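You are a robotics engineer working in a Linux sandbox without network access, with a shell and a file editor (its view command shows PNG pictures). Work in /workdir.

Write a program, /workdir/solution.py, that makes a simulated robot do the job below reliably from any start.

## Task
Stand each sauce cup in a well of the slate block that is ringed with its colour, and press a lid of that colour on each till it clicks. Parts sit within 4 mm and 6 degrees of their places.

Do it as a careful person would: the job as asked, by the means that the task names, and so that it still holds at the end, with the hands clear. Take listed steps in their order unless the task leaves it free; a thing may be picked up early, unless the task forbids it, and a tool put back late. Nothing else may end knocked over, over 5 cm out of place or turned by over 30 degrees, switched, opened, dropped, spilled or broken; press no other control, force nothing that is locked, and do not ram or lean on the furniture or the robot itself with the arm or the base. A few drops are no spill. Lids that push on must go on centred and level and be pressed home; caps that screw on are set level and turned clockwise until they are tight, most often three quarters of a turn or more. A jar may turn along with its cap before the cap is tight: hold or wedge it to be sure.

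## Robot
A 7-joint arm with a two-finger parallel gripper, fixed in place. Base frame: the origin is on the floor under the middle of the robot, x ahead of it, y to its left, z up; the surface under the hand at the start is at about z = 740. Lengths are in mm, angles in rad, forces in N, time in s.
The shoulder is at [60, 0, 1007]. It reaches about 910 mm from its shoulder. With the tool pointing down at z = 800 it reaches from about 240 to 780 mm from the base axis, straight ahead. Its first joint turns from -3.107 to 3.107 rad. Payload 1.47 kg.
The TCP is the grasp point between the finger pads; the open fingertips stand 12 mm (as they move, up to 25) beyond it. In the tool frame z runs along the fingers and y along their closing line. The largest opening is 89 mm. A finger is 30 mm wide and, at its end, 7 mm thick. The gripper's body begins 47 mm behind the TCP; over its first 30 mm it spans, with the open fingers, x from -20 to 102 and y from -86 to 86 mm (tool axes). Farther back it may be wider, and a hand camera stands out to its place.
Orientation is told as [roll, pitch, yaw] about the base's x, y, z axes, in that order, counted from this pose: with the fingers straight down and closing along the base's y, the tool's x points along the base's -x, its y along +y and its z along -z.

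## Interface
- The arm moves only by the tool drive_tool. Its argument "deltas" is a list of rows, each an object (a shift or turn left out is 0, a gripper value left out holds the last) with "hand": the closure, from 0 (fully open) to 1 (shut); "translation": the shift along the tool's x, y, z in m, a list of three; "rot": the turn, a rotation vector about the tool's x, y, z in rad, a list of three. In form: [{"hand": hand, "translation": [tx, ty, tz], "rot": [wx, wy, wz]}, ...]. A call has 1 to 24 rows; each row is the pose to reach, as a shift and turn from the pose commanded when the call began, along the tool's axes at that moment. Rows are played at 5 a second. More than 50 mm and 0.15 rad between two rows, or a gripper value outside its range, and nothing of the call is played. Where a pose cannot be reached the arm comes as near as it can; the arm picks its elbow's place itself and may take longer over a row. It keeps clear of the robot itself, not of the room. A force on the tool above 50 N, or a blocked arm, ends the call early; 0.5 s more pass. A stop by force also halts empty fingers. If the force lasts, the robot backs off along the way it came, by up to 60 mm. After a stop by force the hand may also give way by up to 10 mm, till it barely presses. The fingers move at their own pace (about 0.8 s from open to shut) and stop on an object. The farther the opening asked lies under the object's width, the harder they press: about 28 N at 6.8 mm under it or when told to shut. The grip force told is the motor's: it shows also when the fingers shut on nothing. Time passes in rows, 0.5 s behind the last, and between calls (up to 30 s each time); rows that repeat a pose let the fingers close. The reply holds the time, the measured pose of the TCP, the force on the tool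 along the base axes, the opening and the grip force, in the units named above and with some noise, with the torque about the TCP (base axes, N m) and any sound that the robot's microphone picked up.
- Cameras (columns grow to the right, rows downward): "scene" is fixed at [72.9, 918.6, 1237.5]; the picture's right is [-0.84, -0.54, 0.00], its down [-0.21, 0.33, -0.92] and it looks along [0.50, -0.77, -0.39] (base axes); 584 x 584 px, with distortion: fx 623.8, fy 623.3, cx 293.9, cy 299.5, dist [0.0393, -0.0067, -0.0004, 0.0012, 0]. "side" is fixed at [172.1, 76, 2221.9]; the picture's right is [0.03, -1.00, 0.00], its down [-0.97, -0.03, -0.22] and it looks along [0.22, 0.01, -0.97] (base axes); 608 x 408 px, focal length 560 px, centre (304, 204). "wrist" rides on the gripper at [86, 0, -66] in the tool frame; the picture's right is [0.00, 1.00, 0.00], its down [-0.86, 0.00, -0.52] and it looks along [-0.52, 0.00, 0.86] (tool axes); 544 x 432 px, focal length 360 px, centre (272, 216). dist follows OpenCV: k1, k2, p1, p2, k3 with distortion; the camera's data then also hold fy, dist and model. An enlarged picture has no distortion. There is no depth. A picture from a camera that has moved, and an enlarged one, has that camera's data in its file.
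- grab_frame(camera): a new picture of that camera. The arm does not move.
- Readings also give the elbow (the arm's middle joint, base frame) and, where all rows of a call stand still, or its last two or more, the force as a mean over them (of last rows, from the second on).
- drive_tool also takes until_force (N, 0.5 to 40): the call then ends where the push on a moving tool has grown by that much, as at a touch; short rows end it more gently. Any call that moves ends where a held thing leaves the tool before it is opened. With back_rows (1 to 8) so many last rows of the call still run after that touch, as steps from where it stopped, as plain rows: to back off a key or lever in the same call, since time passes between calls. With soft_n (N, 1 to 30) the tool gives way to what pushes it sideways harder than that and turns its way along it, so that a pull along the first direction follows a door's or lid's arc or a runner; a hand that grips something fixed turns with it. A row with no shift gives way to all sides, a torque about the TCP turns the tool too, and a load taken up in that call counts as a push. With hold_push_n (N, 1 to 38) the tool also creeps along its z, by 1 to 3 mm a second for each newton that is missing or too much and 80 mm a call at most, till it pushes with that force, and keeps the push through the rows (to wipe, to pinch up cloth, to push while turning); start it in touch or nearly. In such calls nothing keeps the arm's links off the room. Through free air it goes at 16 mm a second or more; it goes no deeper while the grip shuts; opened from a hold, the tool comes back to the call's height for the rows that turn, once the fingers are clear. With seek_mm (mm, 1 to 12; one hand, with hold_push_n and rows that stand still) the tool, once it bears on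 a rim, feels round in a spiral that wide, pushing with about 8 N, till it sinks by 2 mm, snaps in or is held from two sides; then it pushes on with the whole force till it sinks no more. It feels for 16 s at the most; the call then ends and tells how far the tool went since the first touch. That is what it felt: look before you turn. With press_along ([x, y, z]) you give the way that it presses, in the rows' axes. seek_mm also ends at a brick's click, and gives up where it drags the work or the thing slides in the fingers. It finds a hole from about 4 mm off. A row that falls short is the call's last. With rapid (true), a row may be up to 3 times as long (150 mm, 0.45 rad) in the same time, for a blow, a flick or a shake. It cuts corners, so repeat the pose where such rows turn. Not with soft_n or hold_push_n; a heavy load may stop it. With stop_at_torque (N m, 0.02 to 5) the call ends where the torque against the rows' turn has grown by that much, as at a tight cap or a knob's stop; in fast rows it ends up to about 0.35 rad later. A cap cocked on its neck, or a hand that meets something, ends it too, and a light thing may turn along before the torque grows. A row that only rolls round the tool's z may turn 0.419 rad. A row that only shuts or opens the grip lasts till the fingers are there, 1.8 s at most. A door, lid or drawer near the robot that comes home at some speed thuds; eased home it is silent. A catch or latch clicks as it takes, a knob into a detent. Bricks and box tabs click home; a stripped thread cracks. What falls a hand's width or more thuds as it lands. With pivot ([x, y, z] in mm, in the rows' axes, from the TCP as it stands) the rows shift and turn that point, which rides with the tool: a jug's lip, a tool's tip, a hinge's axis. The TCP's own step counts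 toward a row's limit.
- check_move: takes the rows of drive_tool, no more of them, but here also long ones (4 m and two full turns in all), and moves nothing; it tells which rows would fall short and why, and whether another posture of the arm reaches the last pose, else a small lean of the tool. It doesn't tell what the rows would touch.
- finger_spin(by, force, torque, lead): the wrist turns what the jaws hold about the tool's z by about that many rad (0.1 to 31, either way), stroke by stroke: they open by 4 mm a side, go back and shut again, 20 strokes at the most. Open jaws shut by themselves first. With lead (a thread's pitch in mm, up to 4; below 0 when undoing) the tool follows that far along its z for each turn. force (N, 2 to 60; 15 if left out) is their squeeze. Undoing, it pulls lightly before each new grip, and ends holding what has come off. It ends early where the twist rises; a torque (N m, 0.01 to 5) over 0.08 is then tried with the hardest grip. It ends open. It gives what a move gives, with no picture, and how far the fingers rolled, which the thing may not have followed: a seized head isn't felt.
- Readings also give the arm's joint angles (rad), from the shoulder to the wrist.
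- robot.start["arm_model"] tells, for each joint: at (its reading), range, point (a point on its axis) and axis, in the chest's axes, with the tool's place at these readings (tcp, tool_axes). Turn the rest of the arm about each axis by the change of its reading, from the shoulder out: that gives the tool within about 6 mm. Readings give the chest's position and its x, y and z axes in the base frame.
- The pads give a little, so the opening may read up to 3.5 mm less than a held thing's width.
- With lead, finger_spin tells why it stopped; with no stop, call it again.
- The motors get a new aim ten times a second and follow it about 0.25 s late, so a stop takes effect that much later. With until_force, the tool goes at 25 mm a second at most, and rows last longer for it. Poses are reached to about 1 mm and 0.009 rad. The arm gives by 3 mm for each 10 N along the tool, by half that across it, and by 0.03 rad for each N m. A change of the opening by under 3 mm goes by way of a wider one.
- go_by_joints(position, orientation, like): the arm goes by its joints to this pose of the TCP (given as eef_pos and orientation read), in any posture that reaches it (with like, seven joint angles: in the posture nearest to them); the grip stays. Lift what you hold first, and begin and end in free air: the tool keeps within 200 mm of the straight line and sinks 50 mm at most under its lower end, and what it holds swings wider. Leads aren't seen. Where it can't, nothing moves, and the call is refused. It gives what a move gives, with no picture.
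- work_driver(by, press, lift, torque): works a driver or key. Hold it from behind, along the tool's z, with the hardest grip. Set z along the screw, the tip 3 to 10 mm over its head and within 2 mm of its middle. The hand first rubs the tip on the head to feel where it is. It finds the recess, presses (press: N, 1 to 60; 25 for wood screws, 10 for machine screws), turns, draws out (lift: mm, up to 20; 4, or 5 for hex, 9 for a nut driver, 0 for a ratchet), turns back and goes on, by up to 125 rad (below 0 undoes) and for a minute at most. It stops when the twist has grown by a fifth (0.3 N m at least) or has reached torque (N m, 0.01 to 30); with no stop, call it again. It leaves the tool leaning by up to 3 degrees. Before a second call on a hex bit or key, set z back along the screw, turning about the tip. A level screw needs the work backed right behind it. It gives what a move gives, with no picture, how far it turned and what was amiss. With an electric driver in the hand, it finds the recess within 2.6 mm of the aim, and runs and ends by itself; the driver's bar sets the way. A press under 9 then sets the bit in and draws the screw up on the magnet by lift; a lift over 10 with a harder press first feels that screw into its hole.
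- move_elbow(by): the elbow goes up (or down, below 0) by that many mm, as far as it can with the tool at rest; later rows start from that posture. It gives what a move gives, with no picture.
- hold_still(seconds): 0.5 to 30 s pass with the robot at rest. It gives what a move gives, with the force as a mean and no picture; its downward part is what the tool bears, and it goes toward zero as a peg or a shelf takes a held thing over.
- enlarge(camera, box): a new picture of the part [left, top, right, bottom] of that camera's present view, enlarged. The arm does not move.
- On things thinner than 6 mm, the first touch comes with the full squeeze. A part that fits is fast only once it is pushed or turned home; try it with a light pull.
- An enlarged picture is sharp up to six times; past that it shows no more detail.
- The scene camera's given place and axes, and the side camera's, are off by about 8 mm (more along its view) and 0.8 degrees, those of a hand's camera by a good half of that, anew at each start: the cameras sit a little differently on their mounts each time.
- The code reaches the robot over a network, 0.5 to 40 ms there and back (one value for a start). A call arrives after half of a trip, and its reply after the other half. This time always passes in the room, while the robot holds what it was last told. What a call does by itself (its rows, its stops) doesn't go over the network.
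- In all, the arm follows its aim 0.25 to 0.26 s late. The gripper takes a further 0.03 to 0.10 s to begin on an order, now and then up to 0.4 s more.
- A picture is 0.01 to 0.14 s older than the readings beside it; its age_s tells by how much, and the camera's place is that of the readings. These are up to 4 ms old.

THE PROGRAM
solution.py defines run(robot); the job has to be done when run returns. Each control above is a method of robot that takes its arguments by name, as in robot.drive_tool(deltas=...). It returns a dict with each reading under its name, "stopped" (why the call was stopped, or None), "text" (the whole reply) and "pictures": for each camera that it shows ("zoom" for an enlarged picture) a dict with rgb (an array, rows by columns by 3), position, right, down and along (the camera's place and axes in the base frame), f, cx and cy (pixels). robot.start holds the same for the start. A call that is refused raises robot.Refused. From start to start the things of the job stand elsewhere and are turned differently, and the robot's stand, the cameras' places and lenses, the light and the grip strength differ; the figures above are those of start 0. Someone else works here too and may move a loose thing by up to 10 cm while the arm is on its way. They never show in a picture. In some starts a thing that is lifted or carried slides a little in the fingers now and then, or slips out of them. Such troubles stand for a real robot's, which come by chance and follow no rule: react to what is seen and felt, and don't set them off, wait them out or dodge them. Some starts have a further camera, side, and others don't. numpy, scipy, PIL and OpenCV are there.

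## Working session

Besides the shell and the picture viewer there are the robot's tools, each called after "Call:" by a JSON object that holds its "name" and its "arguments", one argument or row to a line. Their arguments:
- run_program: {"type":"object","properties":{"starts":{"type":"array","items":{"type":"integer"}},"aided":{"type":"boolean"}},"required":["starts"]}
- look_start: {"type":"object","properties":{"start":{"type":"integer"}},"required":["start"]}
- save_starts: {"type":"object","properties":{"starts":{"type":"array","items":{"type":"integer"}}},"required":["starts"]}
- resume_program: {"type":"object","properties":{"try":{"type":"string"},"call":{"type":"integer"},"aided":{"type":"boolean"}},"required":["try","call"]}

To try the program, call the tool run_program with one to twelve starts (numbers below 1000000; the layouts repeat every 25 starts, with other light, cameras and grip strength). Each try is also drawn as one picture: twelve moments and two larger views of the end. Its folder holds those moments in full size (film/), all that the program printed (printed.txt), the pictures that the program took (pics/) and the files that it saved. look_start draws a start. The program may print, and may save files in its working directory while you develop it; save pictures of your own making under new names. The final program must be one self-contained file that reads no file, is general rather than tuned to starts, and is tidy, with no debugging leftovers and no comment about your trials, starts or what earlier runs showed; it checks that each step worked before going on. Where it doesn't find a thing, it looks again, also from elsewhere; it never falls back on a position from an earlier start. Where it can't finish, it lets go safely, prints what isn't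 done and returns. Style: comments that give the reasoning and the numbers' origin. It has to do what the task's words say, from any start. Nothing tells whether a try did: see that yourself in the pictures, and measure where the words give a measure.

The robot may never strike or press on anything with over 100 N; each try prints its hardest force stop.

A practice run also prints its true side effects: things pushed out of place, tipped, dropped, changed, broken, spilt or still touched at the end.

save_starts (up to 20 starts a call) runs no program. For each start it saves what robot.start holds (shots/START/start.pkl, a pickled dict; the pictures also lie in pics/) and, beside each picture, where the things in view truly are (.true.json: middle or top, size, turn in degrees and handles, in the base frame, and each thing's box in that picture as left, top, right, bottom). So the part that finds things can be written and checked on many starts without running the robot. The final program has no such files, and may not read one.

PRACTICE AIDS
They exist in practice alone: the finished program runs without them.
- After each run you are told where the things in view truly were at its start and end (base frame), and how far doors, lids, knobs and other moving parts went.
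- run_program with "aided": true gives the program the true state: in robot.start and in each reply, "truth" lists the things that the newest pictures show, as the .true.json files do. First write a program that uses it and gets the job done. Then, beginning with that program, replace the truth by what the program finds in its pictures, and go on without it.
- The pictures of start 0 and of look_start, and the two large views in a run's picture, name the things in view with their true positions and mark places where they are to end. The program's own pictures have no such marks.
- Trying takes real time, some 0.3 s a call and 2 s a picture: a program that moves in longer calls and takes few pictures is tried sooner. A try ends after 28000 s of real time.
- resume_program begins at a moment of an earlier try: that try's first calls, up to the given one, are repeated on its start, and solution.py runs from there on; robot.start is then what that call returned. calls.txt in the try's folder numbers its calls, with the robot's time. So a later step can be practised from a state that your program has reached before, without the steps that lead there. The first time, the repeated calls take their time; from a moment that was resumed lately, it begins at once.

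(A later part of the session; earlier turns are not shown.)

```bash
cd /workdir; wc -l src/*.py solution.py; cat dev/build.sh; cat dev/inject.py; ls runs | tail -8
```

```text
   345 src/p1_geom.py
   403 src/p2_vision.py
   235 src/p3_parts.py
   174 src/p4_scene.py
   176 src/p5_plan.py
   527 src/p6_job.py
  1970 solution.py
  3830 total
#!/bin/sh
# dev/build.sh [final|inject]
cd /workdir; cat src/p[1-9]*.py > solution.py
[ "$1" = final ] || cat dev/wrap.py >> solution.py
[ "$1" = inject ] && cat dev/inject.py >> solution.py
python3 -c "import solution" && echo built $1; rm -rf __pycache__

# ---- dev fault injection: have lids turned over, or leave them in a pocket
_rng=np.random.default_rng(); _done=set()
_pick0=Job.pick; _aim0=Job.aim
def _nl(j): return sum(k=='lid' for k,_ in j.scene.placed)
def _pick(self,part):
    n=_nl(self)
    if part.kind=='lid' and n in (0,1,3) and n not in _done:
        _done.add(n); _log('!! INJECT upturn',part)
        self.scene.forget(part); fake=part.turned_over(); self.scene.loose.append(fake)
        self.confirm=lambda p:p
        try: return _pick0(self,fake)
        finally: del self.confirm
    return _pick0(self,part)
def _aim(self,well):
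    n=_nl(self)
    if self.held.kind=='lid' and n not in _done:
        hold=self.planner.to_put(self.held,self.scene.seat('lid',well))
        if hold:
            _done.add(n); q=POCKETS[_rng.choice([1,4,1,4,1,4,0,2,3,5,6,7])].pos[:2]+_rng.uniform(-7,7,2)
            at=(self.scene.block.outer([*q,0])-self.scene.seat('lid',well).pos)*[1,1,0]
            way=self.planner.way_to(hold.hover.shifted(at),self.load())
            if way and self.arm.room(way[-1],self.load(),self.scene.airspace())>8:
                self.go(*way); _log('!! INJECT drop',self.held,q)
                self.arm.grip(72); self.arm.move(self.arm.pose.shifted(UP*30)); self.arm.grip(0); self.check_hold()
    return _aim0(self,well)
Job.aim=_aim; Job.pick=_pick
033_start256
033_start262
033_start274
034_start274
035_start250
035_start255
035_start262
035_start274
```

```bash
cd /workdir; cat src/p6_job.py
```

```text
# --------------------------------------------------------------------------- the job

MOST_SETBACKS = 16      # in the whole job
MOST_FRUITLESS = 9      # turns in a row with nothing placed; a fallen cup may take four
CLOSE_LOOK = 215.0      # camera to part: about as near as the fingers keep clear of the table
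BLOCK_LOOK = 290.0      # camera to block: about as near as the whole block stays in the picture
CARRY_SHIFT = 25.0      # half the top speed, since the cups are open
TOUCH = 4.0             # ten times the noise of the force reading
GIVE = 0.52             # mm by which arm and motors yield to each newton of a downward push
SNAP_PUSH = 16.0        # the stiffest lids click at 14 N; at much more, the pads slide
FIRM_PUSH = 28.0        # twice what such a lid needs
DRAG_PUSH = 5.0         # enough for the fingertips to slide a lid over the slate
DRAG_LAG = 3.0          # the arm yields by so much before the lid follows
TIP_OVER = (19.0, 3.5)  # aside and down: a lid on its edge swings 40 degrees between the pads
SNAP_TRAVEL = 1.3       # how far a lid sinks as it clicks
SEEK_WIDTH, SEEK_PUSH = 2.5, 13.0       # a spiral wider than the cup's play would tip the cup
MOST_SLANT = 0.72       # a part held more aslant hides the block from the camera


class Job:
    def __init__(self, robot):
        self.robot = robot
        self.arm = Arm(robot)
        self.scene = Scene()
        self.planner = Planner(self.arm, self.scene)
        self.mount_error = level_pose()
        self.wood = None
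        self.held = None        # the part in the fingers, with its pose in the tool's axes
        self.tried = []         # the places of the parts and seats tried so far
        self.surveys = self.setbacks = 0

    # ---- moving

    def load(self):
        """The points that ride with the tool."""
        points = hand_points(round(self.arm.opening))
        return points if self.held is None else np.vstack([points, self.held.skin])

    def carried(self):
        """The held part where it is now."""
        return self.held._replace(pose=self.arm.pose.then(self.held.pose))

    def check_hold(self):
        """Pads give by up to 3.5 mm; with less opening than that, the part has gone."""
        if self.held is not None and self.arm.opening < 2 * RADIUS[self.held.kind] - 8:
            part, self.held = self.carried(), None
            below = level_pose(*part.middle[:2], self.scene.table)
            self.scene.loose.append(part._replace(pose=below))      # the first place to look
            raise Stuck(f"the {part} is not in the fingers")

    def go(self, *way, **options):
        if self.held is not None:
            options.setdefault("shift", CARRY_SHIFT)
        if not self.arm.move(*way, **options):
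            why = self.arm.stopped
            self.arm.rest()
            self.check_hold()
            raise Stuck(f"the arm was stopped: {why}")
        self.check_hold()

    def feel(self, goal, force, shift):
        """Creeps toward the goal by so much a row; tells whether something stopped it."""
        stopped = not self.arm.move(goal, shift=shift, until_force=force)
        self.check_hold()
        return stopped

    def rise(self):
        hover = self.planner.hover(self.arm.pose, self.load())
        if length(hover.pos - self.arm.pose.pos) > 4:
            self.go(hover, shift=15)

    def unwind(self):
        """Rows leave the elbow wherever it drifts to; this puts it back, high up near the robot."""
        arm = self.arm
        home = arm.polar(arm.bearing(arm.pose.pos), 400, self.scene.table + 300)
        # A move by the joints may stray, so all but its last hand's length is done in rows.
        with suppress(Stuck):
            if length(arm.pose.pos - home) > 130:
                self.go(*self.planner.way_to(arm.compose(home, np.zeros(3), 0), self.load()) or [])
            if length(arm.pose.pos - home) < 130:
                arm.unwind(home)

    def press(self, force):
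        """Bears down from a touch with that force, then eases off so that the arm cannot spring."""
        arm = self.arm
        self.feel(arm.pose.shifted(-UP * (SNAP_TRAVEL + GIVE * force)), force, 1)
        if arm.push > TOUCH:
            self.go(arm.pose.shifted(UP * GIVE * (arm.push - TOUCH)))

    def drag(self, shift):
        """Bears down lightly from a touch, and moves on by the shift."""
        self.go(self.arm.pose.shifted(-UP * GIVE * DRAG_PUSH))
        self.feel(self.arm.pose.shifted(shift + unit(shift) * DRAG_LAG), 2 * TOUCH, 2)

    def let_go(self, opening):
        part, self.held = self.carried(), None
        self.arm.grip(opening)
        return part

    # ---- looking

    def look(self):
        """A picture is up to 0.14 s older than its pose, so the arm comes to rest first."""
        self.arm.rest()
        picture = self.robot.grab_frame(camera="wrist")["pictures"]["wrist"]
        view = View(picture, self.arm.pose, self.arm.opening, self.mount_error, self.wood)
        self.scene.mask_leaflet(view)
        return view

    def go_and_look(self, way):
        """Empty fingers open wide on the way, out of the picture."""
        self.go(*way, opening=None if self.held else FULL_OPENING)
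        return self.look()

    def look_at(self, target, distance, twists=(None, None)):
        """Views of the target from several sides."""
        views = []
        for twist in twists:
            way = self.planner.to_see(target, distance, self.load(), views[-1:], twist)
            if way:
                views.append(self.go_and_look(way))
        if not views:
            raise Stuck("no pose in reach shows the place")
        return views

    def look_at_block(self, **options):
        return self.look_at(self.scene.block.outer(UP * RING_HEIGHT), BLOCK_LOOK, **options)

    def survey(self):
        """Views of the whole table from 500 mm over it, on a far and a near arc.

        The tool stays above the leaflet's top. Every other survey looks from between the
        stations of the last, and from lower down.
        """
        arm, other = self.arm, self.surveys % 2
        self.surveys += 1
        self.unwind()
        far = (55, 33, 11, -11, -33, -55) if other else (42, 21, 0, -21, -42)
        near = (-54, -18, 18, 54) if other else (-36, 0, 36)
        stations = [(b, 490, 42) for b in far] + [(b, 410, 24) for b in near]
        side = 1 if arm.pose.pos[1] > 0 else -1
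        views = []
        for degrees, reach, lean in stations:
            bearing = side * np.radians(degrees)
            pos = arm.polar(bearing, reach, self.scene.table + 390 - 60 * other)
            pose = arm.compose(pos, turn(UP * bearing) @ [0, -np.radians(lean), 0], 0)
            way = self.planner.way_to(pose, self.load())
            if way:
                views.append(self.go_and_look(way))
        if not views:
            raise Stuck("the arm cannot get up over the table")
        return views

    def get_to_know(self):
        """Calibrates the camera and finds everything on the table."""
        scene, views = self.scene, []
        while (scene.block is None or scene.leaflet is None) and self.surveys < 2:
            views = self.survey()
            self.wood = wood_tone(views)
            for view in views:
                view.wood = self.wood
            scene.block = find_block(views, scene.table)
            scene.leaflet = scene.leaflet or find_leaflet(views, scene.table)
        if scene.block is None:
            raise Stuck("the slate block is not to be seen")
        close = self.look_at_block(twists=(1.8, 0.6, -0.6, -1.8))
        self.mount_error, (scene.block, score) = calibrate(views + close, scene.block)
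        if score < SURE:
            raise Stuck("the camera cannot be calibrated on the block")
        scene.table = scene.block.pos[2]
        scene.rings = ring_colours(close, scene.block)
        scene.leaflet = find_leaflet(views, scene.table) or scene.leaflet
        for view in views:
            scene.mask_leaflet(view)
        scene.tabletop = find_tabletop(views, scene.table, scene.tabletop)
        scene.boards = find_boards(views, scene.table)
        scene.take_stock(views)

    def look_round(self):
        """A later survey, which also finds the block if it has been moved."""
        scene, views = self.scene, self.survey()
        if not (scene.track_block(views) or scene.refind_block(views)):
            raise Stuck("the slate block is not to be seen")
        scene.tabletop = find_tabletop(views, scene.table, scene.tabletop)
        scene.boards = find_boards(views, scene.table)
        return views

    def search(self, kind):
        """The loose parts that wells wait for, nearest first. Lacking any, it surveys anew."""
        scene = self.scene
        # The last survey also follows up faint spots.
        for least in (None, CLEAR_SPOT, CLEAR_SPOT / 2):
            if least:
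                scene.take_stock(self.look_round(), least)
            parts = [p for p in scene.loose if p.kind == kind and scene.open_wells(kind, p.colour)]
            if parts:
                break
        return sorted(parts, key=lambda p: length(p.middle - self.arm.pose.pos))

    def inspect(self, guess):
        """Measures a part and its neighbours from close by. Gives None if it is not there."""
        self.scene.forget(guess)        # and for good, should no view of it be had
        views = self.look_at(guess.middle, CLOSE_LOOK)
        self.scene.loose.insert(0, guess)
        self.scene.take_stock(views)
        alike = [p for p in self.scene.loose
                 if str(p) == str(guess) and length(p.middle - guess.middle) < 45]
        return min(alike, key=lambda p: length(p.middle - guess.middle), default=None)

    def measure_held(self, view):
        """A part can slide along the pads and swing about the line between them."""
        tool, expected = view.tool, self.carried()
        freedom = {"doubt": (4, 1, 4, 0.03, 0.08, 0.03), "axes": tool.rot}
        part, score = best_fit([view], [expected], **freedom)
        if score < 0.7:
            kind, colour, pose = expected
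            hinge = pose.outer(UP * GRIP_HEIGHT[kind])
            guesses = [part_at(kind, colour, hinge + tool.rot @ [x, 0, z], GRIP_HEIGHT[kind],
                               turn(tool.rot[:, 1] * pitch) @ pose.axis)
                       for x, z in ((0, 0), (-7, 0), (7, 0), (0, 7))
                       for pitch in (0, -0.25, 0.25, -0.55, 0.55, -0.9, 0.9)]
            other, other_score = best_fit([view], guesses, **freedom)
            if other_score > score + 0.05:
                part, score = other, other_score
        if score < LIKELY:
            raise Stuck(f"the {expected} cannot be made out in the fingers")
        self.held = part._replace(pose=tool.inverse().then(part.pose))

    def measure_seated(self, views, kind, well):
        """Tells whether the views show such a part in its place, and notes just where."""
        part, score = self.scene.fit_seated(views, kind, self.scene.rings[well], well)
        seated = score > LIKELY and self.scene.sits_in(part, well)
        if seated and kind == "cup":
            self.scene.note_placed(part, well)
        return seated

    # ---- handling

    def confirm(self, part):
        """The part as a new picture shows it; someone may have moved it since the last."""
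        seen, score = best_fit([self.look()], [part], doubt=(3, 3, 0.5, 0.02, 0.02, 0.02))
        if score < LIKELY or length(seen.middle - part.middle) > 4:
            raise Stuck(f"the {part} is no longer where it was")
        return seen

    def reach_for(self, part, hold):
        self.go(*hold.way, opening=hold.opening)
        # Three stages, since each takes out the error of the one before.
        self.go(hold.hover)
        self.confirm(part)
        for gap, shift in ((12, 5), (0, 3)):
            goal = hold.pose.shifted(unit(hold.hover.pos - hold.pose.pos) * gap)
            if self.feel(goal, TOUCH, shift):
                raise Stuck(f"the fingers met something on the way to the {part}")

    def touch(self, spot, yaws):
        """Sets the shut fingertips on a spot of a lid's top."""
        planner = self.planner
        pose = planner.to_touch(spot, yaws)
        # The fingers shut so high up that they cannot catch even a cocked lid.
        above = pose and planner.hover(pose, hand_points(0)).shifted(UP * HEIGHT["lid"])
        way = above and planner.way_to(above, self.load(), [pose])
        if not way:
            raise Stuck("the fingertips cannot get at the lid")
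        self.go(*way)
        self.arm.grip(0)
        if not any(self.feel(pose.shifted(UP * gap), TOUCH, shift)
                   for gap, shift in ((22, 5), (10, 4), (-10, 1))):
            raise Stuck("the fingertips do not meet the lid")

    def fish_for(self, lid):
        """Gets the fingers round a lid that has fallen among the cups; gives it as it then lies.

        Open fingers cannot come down there. Shut, they slide it to where it lies flat; as they
        open over it, they ease the cups aside within the play that these have in their wells.
        """
        arm, pocket = self.arm, self.scene.pocket_near(lid.middle)
        for _ in range(4):
            offset = (lid.middle - pocket.pos) * [1, 1, 0]
            self.touch(Pose(lid.face - offset / 2, pocket.rot), (0, np.pi))
            if length(offset) < MOST_OFFSET and lid.tilt < MOST_TILT:
                around = Pose(pocket.then(grip_pose("lid", 0, 0)).pos, arm.pose.rot)
                self.go(Pose(np.r_[pocket.pos[:2], arm.pose.pos[2] + 3], around.rot))
                arm.grip(RELEASE_OPENING["lid"] + MOST_OFFSET)
                if self.feel(around, 2 * TOUCH, 2):
                    break
                return lid
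            self.drag(-offset)
            self.rise()
            lid = self.inspect(lid)
            if lid is None:
                break
        raise Stuck("a lid does not come free from among the cups")

    def pick(self, part):
        hold = self.planner.to_grip(part)
        if hold:
            self.reach_for(part, hold)
        elif part.kind == "lid" and self.scene.over_block(part.middle):
            part = self.fish_for(part)
        else:
            raise Stuck(f"the fingers cannot get at the {part}")
        seen = self.confirm(part)
        self.arm.grip(0)
        self.scene.forget(part)
        in_hand = self.arm.pose.inverse().then(seen.pose)
        centring = [0, -in_hand.outer(UP * GRIP_HEIGHT[part.kind])[1], 0]
        self.held = part._replace(pose=in_hand.shifted(centring))
        self.check_hold()
        self.rise()

    def aim(self, well):
        """Brings the held part over its place, and there measures it and the block.

        Gives the hold at which the part will be home.
        """
        scene, kind = self.scene, self.held.kind
        for _ in range(5):
            hold = self.planner.to_put(self.held, scene.seat(kind, well))
            if hold is None:
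                raise Stuck(f"the {self.held} cannot be put in place as it is held")
            self.go(*hold.way)
            view = self.look()
            self.check_hold()
            self.measure_held(view)
            if not scene.track_block([view.without([self.carried()])]):
                self.set_down()
                self.look_round()
                raise Stuck("the block is no longer where it was")
            now = self.carried().pose
            seat = Pose(scene.seat(kind, well).pos, turn(swing(now.axis, UP)) @ now.rot)
            home = seat.then(self.held.pose.inverse())
            # A larger correction is planned, and measured, anew.
            if (length(home.pos - hold.pose.pos) < 4
                    and length(turn_between(home.rot, hold.pose.rot)) < 0.1):
                return hold._replace(pose=home)
        raise Stuck(f"the {self.held} does not come to rest over its place")

    def insert(self, well):
        """Lowers the held part into its place till it touches, and gives the hold there.

        What misses stops on a rim, short of home by nearly the whole depth that it should go
        in. The tapered cups have 4 mm of play for that, but a lid has only 1 mm, which is
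        about the arm's accuracy: it may have to feel its way.
        """
        arm, kind = self.arm, self.held.kind
        depth = WELL_DEPTH if kind == "cup" else LID_OVERLAP
        for _ in range(2):
            hold = self.aim(well)
            nearly_home = hold.pose.pos[2] + 3
            arm.sounds.clear()
            touched = any(self.feel(hold.pose.shifted(UP * gap), TOUCH, shift)
                          for gap, shift in ((depth + 12, 5), (depth + 3, 3), (-5, 1.2)))
            if kind == "lid" and touched and not self.clicked() and arm.pose.pos[2] > nearly_home:
                arm.seek(SEEK_WIDTH, SEEK_PUSH)
            if self.clicked() or touched and arm.pose.pos[2] < nearly_home:
                return hold
            self.rise()
        part = self.held
        self.set_down()
        # Something may have fallen into the well or onto the cup.
        self.scene.placed.pop(("cup", well), None)
        self.inspect(Part("cup", part.colour, self.scene.seat("cup", well)))
        raise Stuck(f"the {part} does not go into its place")

    def clicked(self):
        return any("snap" in sound or "click" in sound for sound in self.arm.sounds)

    def stand_cup(self, well):
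        hold = self.insert(well)
        cup = self.let_go(hold.opening)
        self.scene.loose.append(cup)
        self.rise()
        if not self.measure_seated([self.look()], "cup", well):
            raise Stuck(f"the {cup} does not sit in its well")
        self.scene.forget(cup)

    def press_lid(self, well):
        """A lid let go on the rim would cock, so it is pushed home while still held."""
        hold = self.insert(well)
        if not self.clicked():
            self.press(SNAP_PUSH)
        lid = self.let_go(hold.opening)
        self.scene.loose.append(lid)
        self.rise()
        if not self.clicked() and self.measure_seated([self.look()], "lid", well):
            # The grip was too weak to push it home, so the fingertips press on its middle.
            top = self.scene.seat("lid", well).shifted(UP * HEIGHT["lid"])
            self.touch(top, np.radians(range(0, 360, 45)))
            self.press(FIRM_PUSH)
            self.rise()
        if not self.clicked():
            raise Stuck(f"the {lid} does not click")
        self.scene.forget(lid)
        self.scene.note_placed(lid, well)

    def set_down(self):
        """Puts the held part on a free spot, to be gripped anew.

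        It is put upright if the hand can lean that far. If not, a cup is laid down with its
        mouth to one side, where the next hold can lean well over the mouth; a lid is stood on
        its edge, to be tipped over, or else left upside down.
        """
        kind, colour, _ = self.held
        tilts = (0, LYING_TILT, -LYING_TILT) if kind == "cup" else np.radians([0, 90, -90, 180])
        for tilt, spot in product(tilts, self.planner.free_spots()[:12:3]):
            outward = unit((spot - self.arm.shoulder) * [1, 1, 0])
            target = part_at(kind, colour, spot, HEIGHT[kind] / 2, turn(outward * tilt) @ UP)
            on_table = target.pose.shifted(UP * (spot[2] - target.skin[:, 2].min()))
            hold = self.planner.to_put(self.held, on_table)
            if hold:
                self.go(*hold.way)
                break
        self.lower_and_let_go()

    def lower_and_let_go(self):
        drop = self.carried().skin[:, 2].min() - self.scene.table
        start = self.arm.pose
        if not self.feel(start.shifted(-UP * (drop - 10)), TOUCH, 4):
            self.feel(start.shifted(-UP * (drop + 10)), TOUCH, 1.2)
        if self.held.kind == "lid" and abs(self.carried().pose.axis[2]) < 0.3:
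            self.drag(-TIP_OVER[0] * self.carried().pose.axis - TIP_OVER[1] * UP)
        self.scene.loose.append(self.let_go(RELEASE_OPENING[self.held.kind]))
        self.rise()

    def recover(self):
        """Gets the hand empty and up in free air, wherever a step broke off."""
        for last_resort in (False, False, True):
            with suppress(Stuck):
                if self.held is not None and last_resort:
                    self.lower_and_let_go()
                self.rise()
                if self.held is not None:
                    self.set_down()
                return

    def review_block(self):
        """Looks the block over, and strikes off what is not in its place after all."""
        scene = self.scene
        views = self.look_at_block()
        if not scene.track_block(views):
            self.look_round()
            views = self.look_at_block()
        for kind, well in list(scene.placed):
            covered = kind == "cup" and ("lid", well) in scene.placed
            if not (covered or self.measure_seated(views, kind, well)):
                closer = self.look_at(scene.placed_part(kind, well).face, CLOSE_LOOK)
                if not self.measure_seated(closer, kind, well):
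                    scene.strike_off(kind, well)

    def choose(self, options, place_of):
        """The first of the options; one that was tried twice in vain lets the others go ahead."""
        def tries(option):
            return sum(length(place_of(option) - place) < 20 for place in self.tried)

        option = min(options, key=lambda option: tries(option) // 2)
        self.tried.append(place_of(option))
        return option

    def place_next(self, kind, candidates):
        """Places one of the candidates. What has fallen on the block is cleared away first."""
        scene = self.scene
        fallen = [p for p in scene.loose if scene.over_block(p.middle)]
        part = self.inspect(self.choose(fallen + candidates, lambda p: p.middle))
        if part is None:
            return
        self.pick(part)
        wells = scene.open_wells(kind, part.colour) if part.kind == kind else []
        if not wells or angle_between(self.held.pose.axis, -UP) > MOST_SLANT:
            self.set_down()
            return
        # The farthest well first, so that later parts are not carried over it.
        wells.sort(key=lambda w: -length(scene.seat(kind, w).pos - part.middle))
        well = self.choose(wells, lambda w: scene.seat(kind, w).pos)
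        (self.stand_cup if kind == "cup" else self.press_lid)(well)

    def place_all(self, kind):
        """Places the parts of one kind, for as long as that makes headway."""
        scene, fruitless = self.scene, 0
        while (scene.open_wells(kind)
               and fruitless < MOST_FRUITLESS and self.setbacks < MOST_SETBACKS):
            # If the block has been moved, the parts in it are seen anew and counted twice.
            if len(scene.all_parts()) > 2 * len(WELLS):
                self.review_block()
            candidates = self.search(kind)
            if not candidates:
                return
            if fruitless or self.arm.is_wound():
                self.unwind()
            before = len(scene.placed)
            self.attempt(self.place_next, kind, candidates)
            fruitless = 0 if len(scene.placed) > before else fruitless + 1

    def attempt(self, step, *arguments):
        try:
            step(*arguments)
        except Stuck as why:
            print(f"Setback: {why}.")
            self.setbacks += 1
            self.recover()

    def undone(self):
        if not self.scene.rings:
            return ["all cups and lids"]
        return [f"a {ring} {kind}" for kind in ("cup", "lid")
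                for well, ring in enumerate(self.scene.rings)
                if (kind, well) not in self.scene.placed]

    def work(self):
        """All cups, then all lids, with a look at each result; again if something is amiss."""
        for _ in range(3):
            if not self.scene.rings:
                self.attempt(self.get_to_know)
            for kind in ("cup", "lid"):
                if self.scene.open_wells(kind):
                    self.attempt(self.place_all, kind)
                    self.attempt(self.review_block)


def run(robot):
    job = Job(robot)
    job.work()
    undone = job.undone()
    print("Not in place: " + ", ".join(undone) + "." if undone
          else "All cups stand in their wells, and all lids have clicked on.")
```

```bash
cd /workdir; cat src/p1_geom.py
```

```text
"""Stand six sauce cups in the ringed wells of a slate block and snap their lids on.

The hand camera does all the looking. It is first calibrated on the block's rings. Each
part is then measured from close by, gripped in a pose that is in reach and clear of its
neighbours, measured again in the fingers, and set down by touch. Every step is checked by
sight, touch or sound, and one that failed is done again from a fresh look.

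Lengths are in mm, angles in rad and forces in N, in the robot's base frame.
"""
from collections import namedtuple
from contextlib import suppress
from copy import copy
from functools import cached_property, lru_cache, partial
from itertools import islice, product
from operator import itemgetter

import cv2
import numpy as np
from scipy.ndimage import gaussian_filter1d, minimum_filter1d
from scipy.spatial.transform import Rotation

# Sizes of the things, as measured with the calibrated camera, the jaws and by touch.
BLOCK_SIZE = (250.0, 170.0, 28.0)
WELL_PITCH = 82.0
WELL_DEPTH = 16.0
RING_RADII = (24.0, 33.0)
RING_HEIGHT = 28.6              # the rings stand a little proud of the slate
BOARD_SIZE = (250.0, 200.0, 8.0)
LEAFLET_SIZE = (193.0, 420.0, 265.0)    # depth of its foot, width, height
LEAFLET_SLOPE = 134.0           # how far the sheet's top lies behind its lower edge
LEAFLET_PROP = 320.0            # the width of the prop behind the sheet
LEAFLET_FOOT = 4.0              # the thickness of the card that it stands on
RADIUS = {"cup": 24.5, "lid": 28.0}
HEIGHT = {"cup": 36.0, "lid": 9.5}
LID_OVERLAP = 6.0               # a lid that is home reaches this far under the cup's rim

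# From the robot's description.
TABLE_GUESS = 740.0             # refined by the calibration
FULL_OPENING = 89.0
PAD_HALF_WIDTH = 15.0
TOOL_DOWN = np.diag([-1.0, 1.0, -1.0])
CAMERA_PLACE = np.array([86.0, 0.0, -66.0])
CAMERA_ALONG = np.array([-0.517, 0.0, 0.856])
ROWS_PER_CALL = 24
ROW_SHIFT, ROW_TURN = 42.0, 0.13        # a little under the limits, 50 mm and 0.15 rad

UP = np.array([0.0, 0.0, 1.0])


class Stuck(Exception):
    """A step cannot be done as things are; the message tells why."""


# --------------------------------------------------------------------------- geometry

def unit(v):
    v = np.asarray(v, float)
    return v / np.maximum(np.linalg.norm(v, axis=-1, keepdims=True), 1e-12)


def length(v):
    return float(np.linalg.norm(v))


def wrap(angle):
    return (angle + np.pi) % (2 * np.pi) - np.pi


def angle_between(a, b):
    return float(np.arccos(np.clip(unit(a) @ unit(b), -1, 1)))


def turn(rotvec):
    return Rotation.from_rotvec(rotvec).as_matrix()


def turn_between(a, b):
    """The rotation vector, in a's axes, that takes the axes a to the axes b."""
    return Rotation.from_matrix(a.T @ b).as_rotvec()


def swing(a, b):
    """The rotation vector of the shortest turn from direction a to direction b."""
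    axis = np.cross(a, b)
    if length(axis) < 1e-9:
        axis = np.cross(a, np.eye(3)[np.argmin(np.abs(a))])
    return unit(axis) * angle_between(a, b)


def circle(radius, height, count):
    angles = np.linspace(0, 2 * np.pi, count, endpoint=False)
    return np.c_[radius * np.cos(angles), radius * np.sin(angles), np.full(count, height)]


class Pose(namedtuple("Pose", "pos rot")):
    """A place and three axes (the columns of rot)."""

    def outer(self, points):
        return np.asarray(points) @ self.rot.T + self.pos

    def inner(self, points):
        return (np.asarray(points) - self.pos) @ self.rot

    def then(self, other):
        return Pose(self.outer(other.pos), self.rot @ other.rot)

    def inverse(self):
        return Pose(-self.pos @ self.rot, self.rot.T)

    def shifted(self, by):
        return Pose(self.pos + by, self.rot)

    @property
    def axis(self):
        return self.rot[:, 2]


def level_pose(x=0.0, y=0.0, z=0.0, yaw=0.0):
    return Pose(np.array([x, y, z], float), turn(UP * yaw))


class Box(namedtuple("Box", "pose low high")):
    """An obstacle that spans low..high in the axes of its pose."""

    def distance(self, points):
        local = self.pose.inner(points)
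        return _outside_by(np.maximum(np.subtract(self.low, local), local - self.high))


class Drum(namedtuple("Drum", "pose radius height")):
    """A cylindrical obstacle that stands on its pose."""

    def distance(self, points):
        x, y, z = self.pose.inner(points).T
        return _outside_by(np.c_[np.hypot(x, y) - self.radius, np.maximum(-z, z - self.height)])


def _outside_by(excess):
    """Signed distance from a solid, given how far each point exceeds each of its bounds."""
    return np.linalg.norm(np.maximum(excess, 0), axis=1) + np.minimum(excess.max(axis=1), 0)


def slab(pose, size, margin=0.0):
    """A box that stands on its pose, wider all round by the margin."""
    half_x, half_y = size[0] / 2 + margin, size[1] / 2 + margin
    return Box(pose, (-half_x, -half_y, -500.0), (half_x, half_y, size[2]))


def clearance(points, obstacles):
    return min((float(o.distance(points).min()) for o in obstacles), default=np.inf)


def tip_length(opening):
    """How far the fingertips stand beyond the TCP.

    The fingers ride on 55 mm links, which gives the described 12 mm when they are open and
    25 mm at most, at an opening of 18 mm.
    """
    return np.sqrt(55.0 ** 2 - (opening / 2 - 9.0) ** 2) - 29.9


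def finger_boxes(opening):
    """Fingertips, fingers and links as (low, high) corners in the tool frame."""
    gap, tip = opening / 2, tip_length(opening)
    boxes = []
    # Half width, inner and outer face from the pad, and extent behind the tip, from pictures.
    for half, inner, outer, front, back in ((15, 0, 7, 0, 12), (15, 0, 14, 12, 36),
                                            (15, 0, 26, 36, 58), (12, 10, 44, 62, 100)):
        boxes.append(((-half, gap + inner, tip - back), (half, gap + outer, tip - front)))
        boxes.append(((-half, -gap - outer, tip - back), (half, -gap - inner, tip - front)))
    return boxes


# The gripper's body in two steps, the box on its back, the wrist, the camera and its stalk.
BODY_BOXES = (((-26, -51, -80), (26, 51, -47)), ((-36, -51, -150), (36, 51, -80)),
              ((-56, -25, -125), (-33, 25, -79)), ((-42, -50, -290), (42, 50, -150)),
              ((72, -15, -92), (104, 15, -52)), ((36, -6, -125), (72, 6, -80)))


def box_skin(low, high, spacing):
    """Points on the faces of a box."""
    ticks = [np.linspace(a, b, int(np.ceil((b - a) / spacing)) + 1) for a, b in zip(low, high)]
    grid = np.stack(np.meshgrid(*ticks), axis=-1).reshape(-1, 3)
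    return grid[((grid == low) | (grid == high)).any(axis=1)]


@lru_cache(maxsize=None)
def hand_points(opening):
    """Points on the hand's surface, closer together on the fingers, which work near things."""
    return np.vstack([box_skin(*box, 10) for box in finger_boxes(opening)[:4]]
                     + [box_skin(*box, 16) for box in finger_boxes(opening)[4:]]
                     + [box_skin(*box, 26) for box in BODY_BOXES])


WRIST_BALL = 55 * unit(box_skin((-1, -1, -1), (1, 1, 1), 1))    # encloses the wrist joint


# --------------------------------------------------------------------------- the arm

class Arm:
    """Moves the tool through poses of the base frame and keeps the newest readings."""

    def __init__(self, robot):
        self.robot = robot
        self.sounds = []
        self._read(robot.start)
        model = robot.start["arm_model"]
        point = np.array(model["point"])
        self.shoulder = point[1] + robot.start["chest position"]
        self.span = length(point[3] - point[1]) + length(point[4] - point[3])
        self.wrist_offset = length(np.cross(point[6] - point[4], model["axis"][6]))
        self.hand_length = abs((model["tcp"] - point[4]) @ model["axis"][6])

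    def _read(self, reply):
        rot = Rotation.from_euler("xyz", reply["orientation"]).as_matrix() @ TOOL_DOWN
        self.pose = Pose(np.array(reply["eef_pos"], float), rot)
        self.opening = reply["opening"]
        self.push = reply["contact_force"][2]
        self.joints = reply["joint angles"]
        self.stopped = reply["stopped"]
        if "heard" in reply:
            self.sounds.append(str(reply["heard"]))

    def wrist(self, pose):
        """The wrist joint lies behind the tool and off its axis, on the shoulder's side."""
        side = unit(pose.inner(self.shoulder)[:2])
        return pose.outer(np.r_[side * self.wrist_offset, -self.hand_length])

    def slack(self, pose):
        """How much of the arm's span from shoulder to wrist is left over at this pose."""
        return self.span - length(self.wrist(pose) - self.shoulder)

    def room(self, pose, points, obstacles):
        """How far the wrist, and the points that ride with the tool, keep from the obstacles."""
        return clearance(np.vstack([pose.outer(points), self.wrist(pose) + WRIST_BALL]), obstacles)

    def bearing(self, pos):
        return np.arctan2(pos[1] - self.shoulder[1], pos[0] - self.shoulder[0])

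    def polar(self, bearing, reach, z):
        """The place at that bearing and reach from the robot's axis."""
        return np.r_[self.shoulder[:2] + reach * np.array([np.cos(bearing), np.sin(bearing)]), z]

    def lean_and_twist(self, pose):
        """Splits the tool's turn into a lean from the vertical and a twist about its axis.

        With no twist the camera points away from the robot and the last joint is in the
        middle of its range; that joint reads about minus the twist.
        """
        lean = swing(-UP, pose.axis)
        level = turn(-lean) @ pose.rot
        return lean, wrap(np.arctan2(level[1, 0], level[0, 0]) - self.bearing(pose.pos))

    def compose(self, pos, lean, twist):
        yaw = twist + self.bearing(pos) + np.pi
        return Pose(np.asarray(pos, float), turn(lean) @ turn(UP * yaw) @ TOOL_DOWN)

    def path(self, goals, shift=ROW_SHIFT):
        """Poses, one for each row, along straight lines through the goals.

        The twist is blended, not the shortest turn taken, so that the last joint never has
        to pass its end stop.
        """
        pos = self.pose.pos
        lean, twist = self.lean_and_twist(self.pose)
        twist = wrap(twist + self.joints[6]) - self.joints[6]
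        poses = [self.pose]
        for goal in goals:
            goal_lean, goal_twist = self.lean_and_twist(goal)
            count = max(1, int(np.ceil(length(goal.pos - pos) / shift)))
            while True:
                leg = [self.compose(pos + (goal.pos - pos) * t, lean + (goal_lean - lean) * t,
                                    twist + (goal_twist - twist) * t)
                       for t in np.arange(1, count + 1) / count]
                worst = max(length(turn_between(a.rot, b.rot))
                            for a, b in zip(poses[-1:] + leg, leg))
                if worst <= ROW_TURN:
                    break
                count = int(np.ceil(count * worst / ROW_TURN))
            poses += leg
            pos, lean, twist = goal.pos, goal_lean, goal_twist
        return poses[1:]

    def _rows(self, poses, opening=None):
        """Rows count from the measured pose, so each call also takes out the last one's error."""
        grip = {} if opening is None else {"hand": float(1 - opening / FULL_OPENING)}
        return [{"translation": (self.pose.inner(p.pos) / 1000).tolist(),
                 "rot": turn_between(self.pose.rot, p.rot).tolist(), **grip} for p in poses]

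    def _call(self, control, **arguments):
        try:
            self._read(control(**arguments))
        except self.robot.Refused as refusal:
            raise Stuck(f"a move was refused: {refusal}") from refusal

    def play(self, poses, opening=None, **options):
        """Plays the poses; tells whether they ran to their end."""
        for first in range(0, len(poses), ROWS_PER_CALL):
            rows = self._rows(poses[first:first + ROWS_PER_CALL], opening)
            self._call(self.robot.drive_tool, deltas=rows, **options)
            if self.stopped:
                return False
        return True

    def move(self, *goals, shift=ROW_SHIFT, **options):
        return self.play(self.path(goals, shift), **options)

    def grip(self, opening):
        self.play([self.pose], opening)

    def rest(self):
        self._read(self.robot.hold_still(seconds=0.5))

    def seek(self, width, push):
        """Bears down and feels round in a spiral till the held thing sinks in."""
        down = (-UP @ self.pose.rot).tolist()
        self.play([self.pose] * 3, seek_mm=width, hold_push_n=push, press_along=down)

    def is_wound(self):
        """As the elbow drifts aside, the first joint turns away from the tool, toward its stop.

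        At the table's ends the stop is 2.3 rad away, and one part may take half of that.
        """
        return abs(self.joints[0] - self.bearing(self.wrist(self.pose))) > 0.8

    def unwind(self, pos):
        """Goes by the joints to point down at pos, with the elbow up and the wrist untwisted.

        In that posture the arm is farthest from the table and all joints from their stops.
        """
        bearing = self.bearing(pos)
        self._call(self.robot.go_by_joints, position=pos.tolist(),
                   orientation=[0.0, 0.0, float(wrap(bearing + np.pi))],
                   like=[float(bearing), -0.3, 0.0, 2.1, 0.0, 1.3, 0.0])

    def can_reach(self, goals):
        """Asks the robot whether it would get through the goals from where it is."""
        poses = self.path(goals)
        stride = int(np.ceil(len(poses) / ROWS_PER_CALL))
        try:
            reply = self.robot.check_move(deltas=self._rows(poses[::-stride][::-1]))
        except self.robot.Refused:
            return False
        return "fall short" not in reply["text"]
```

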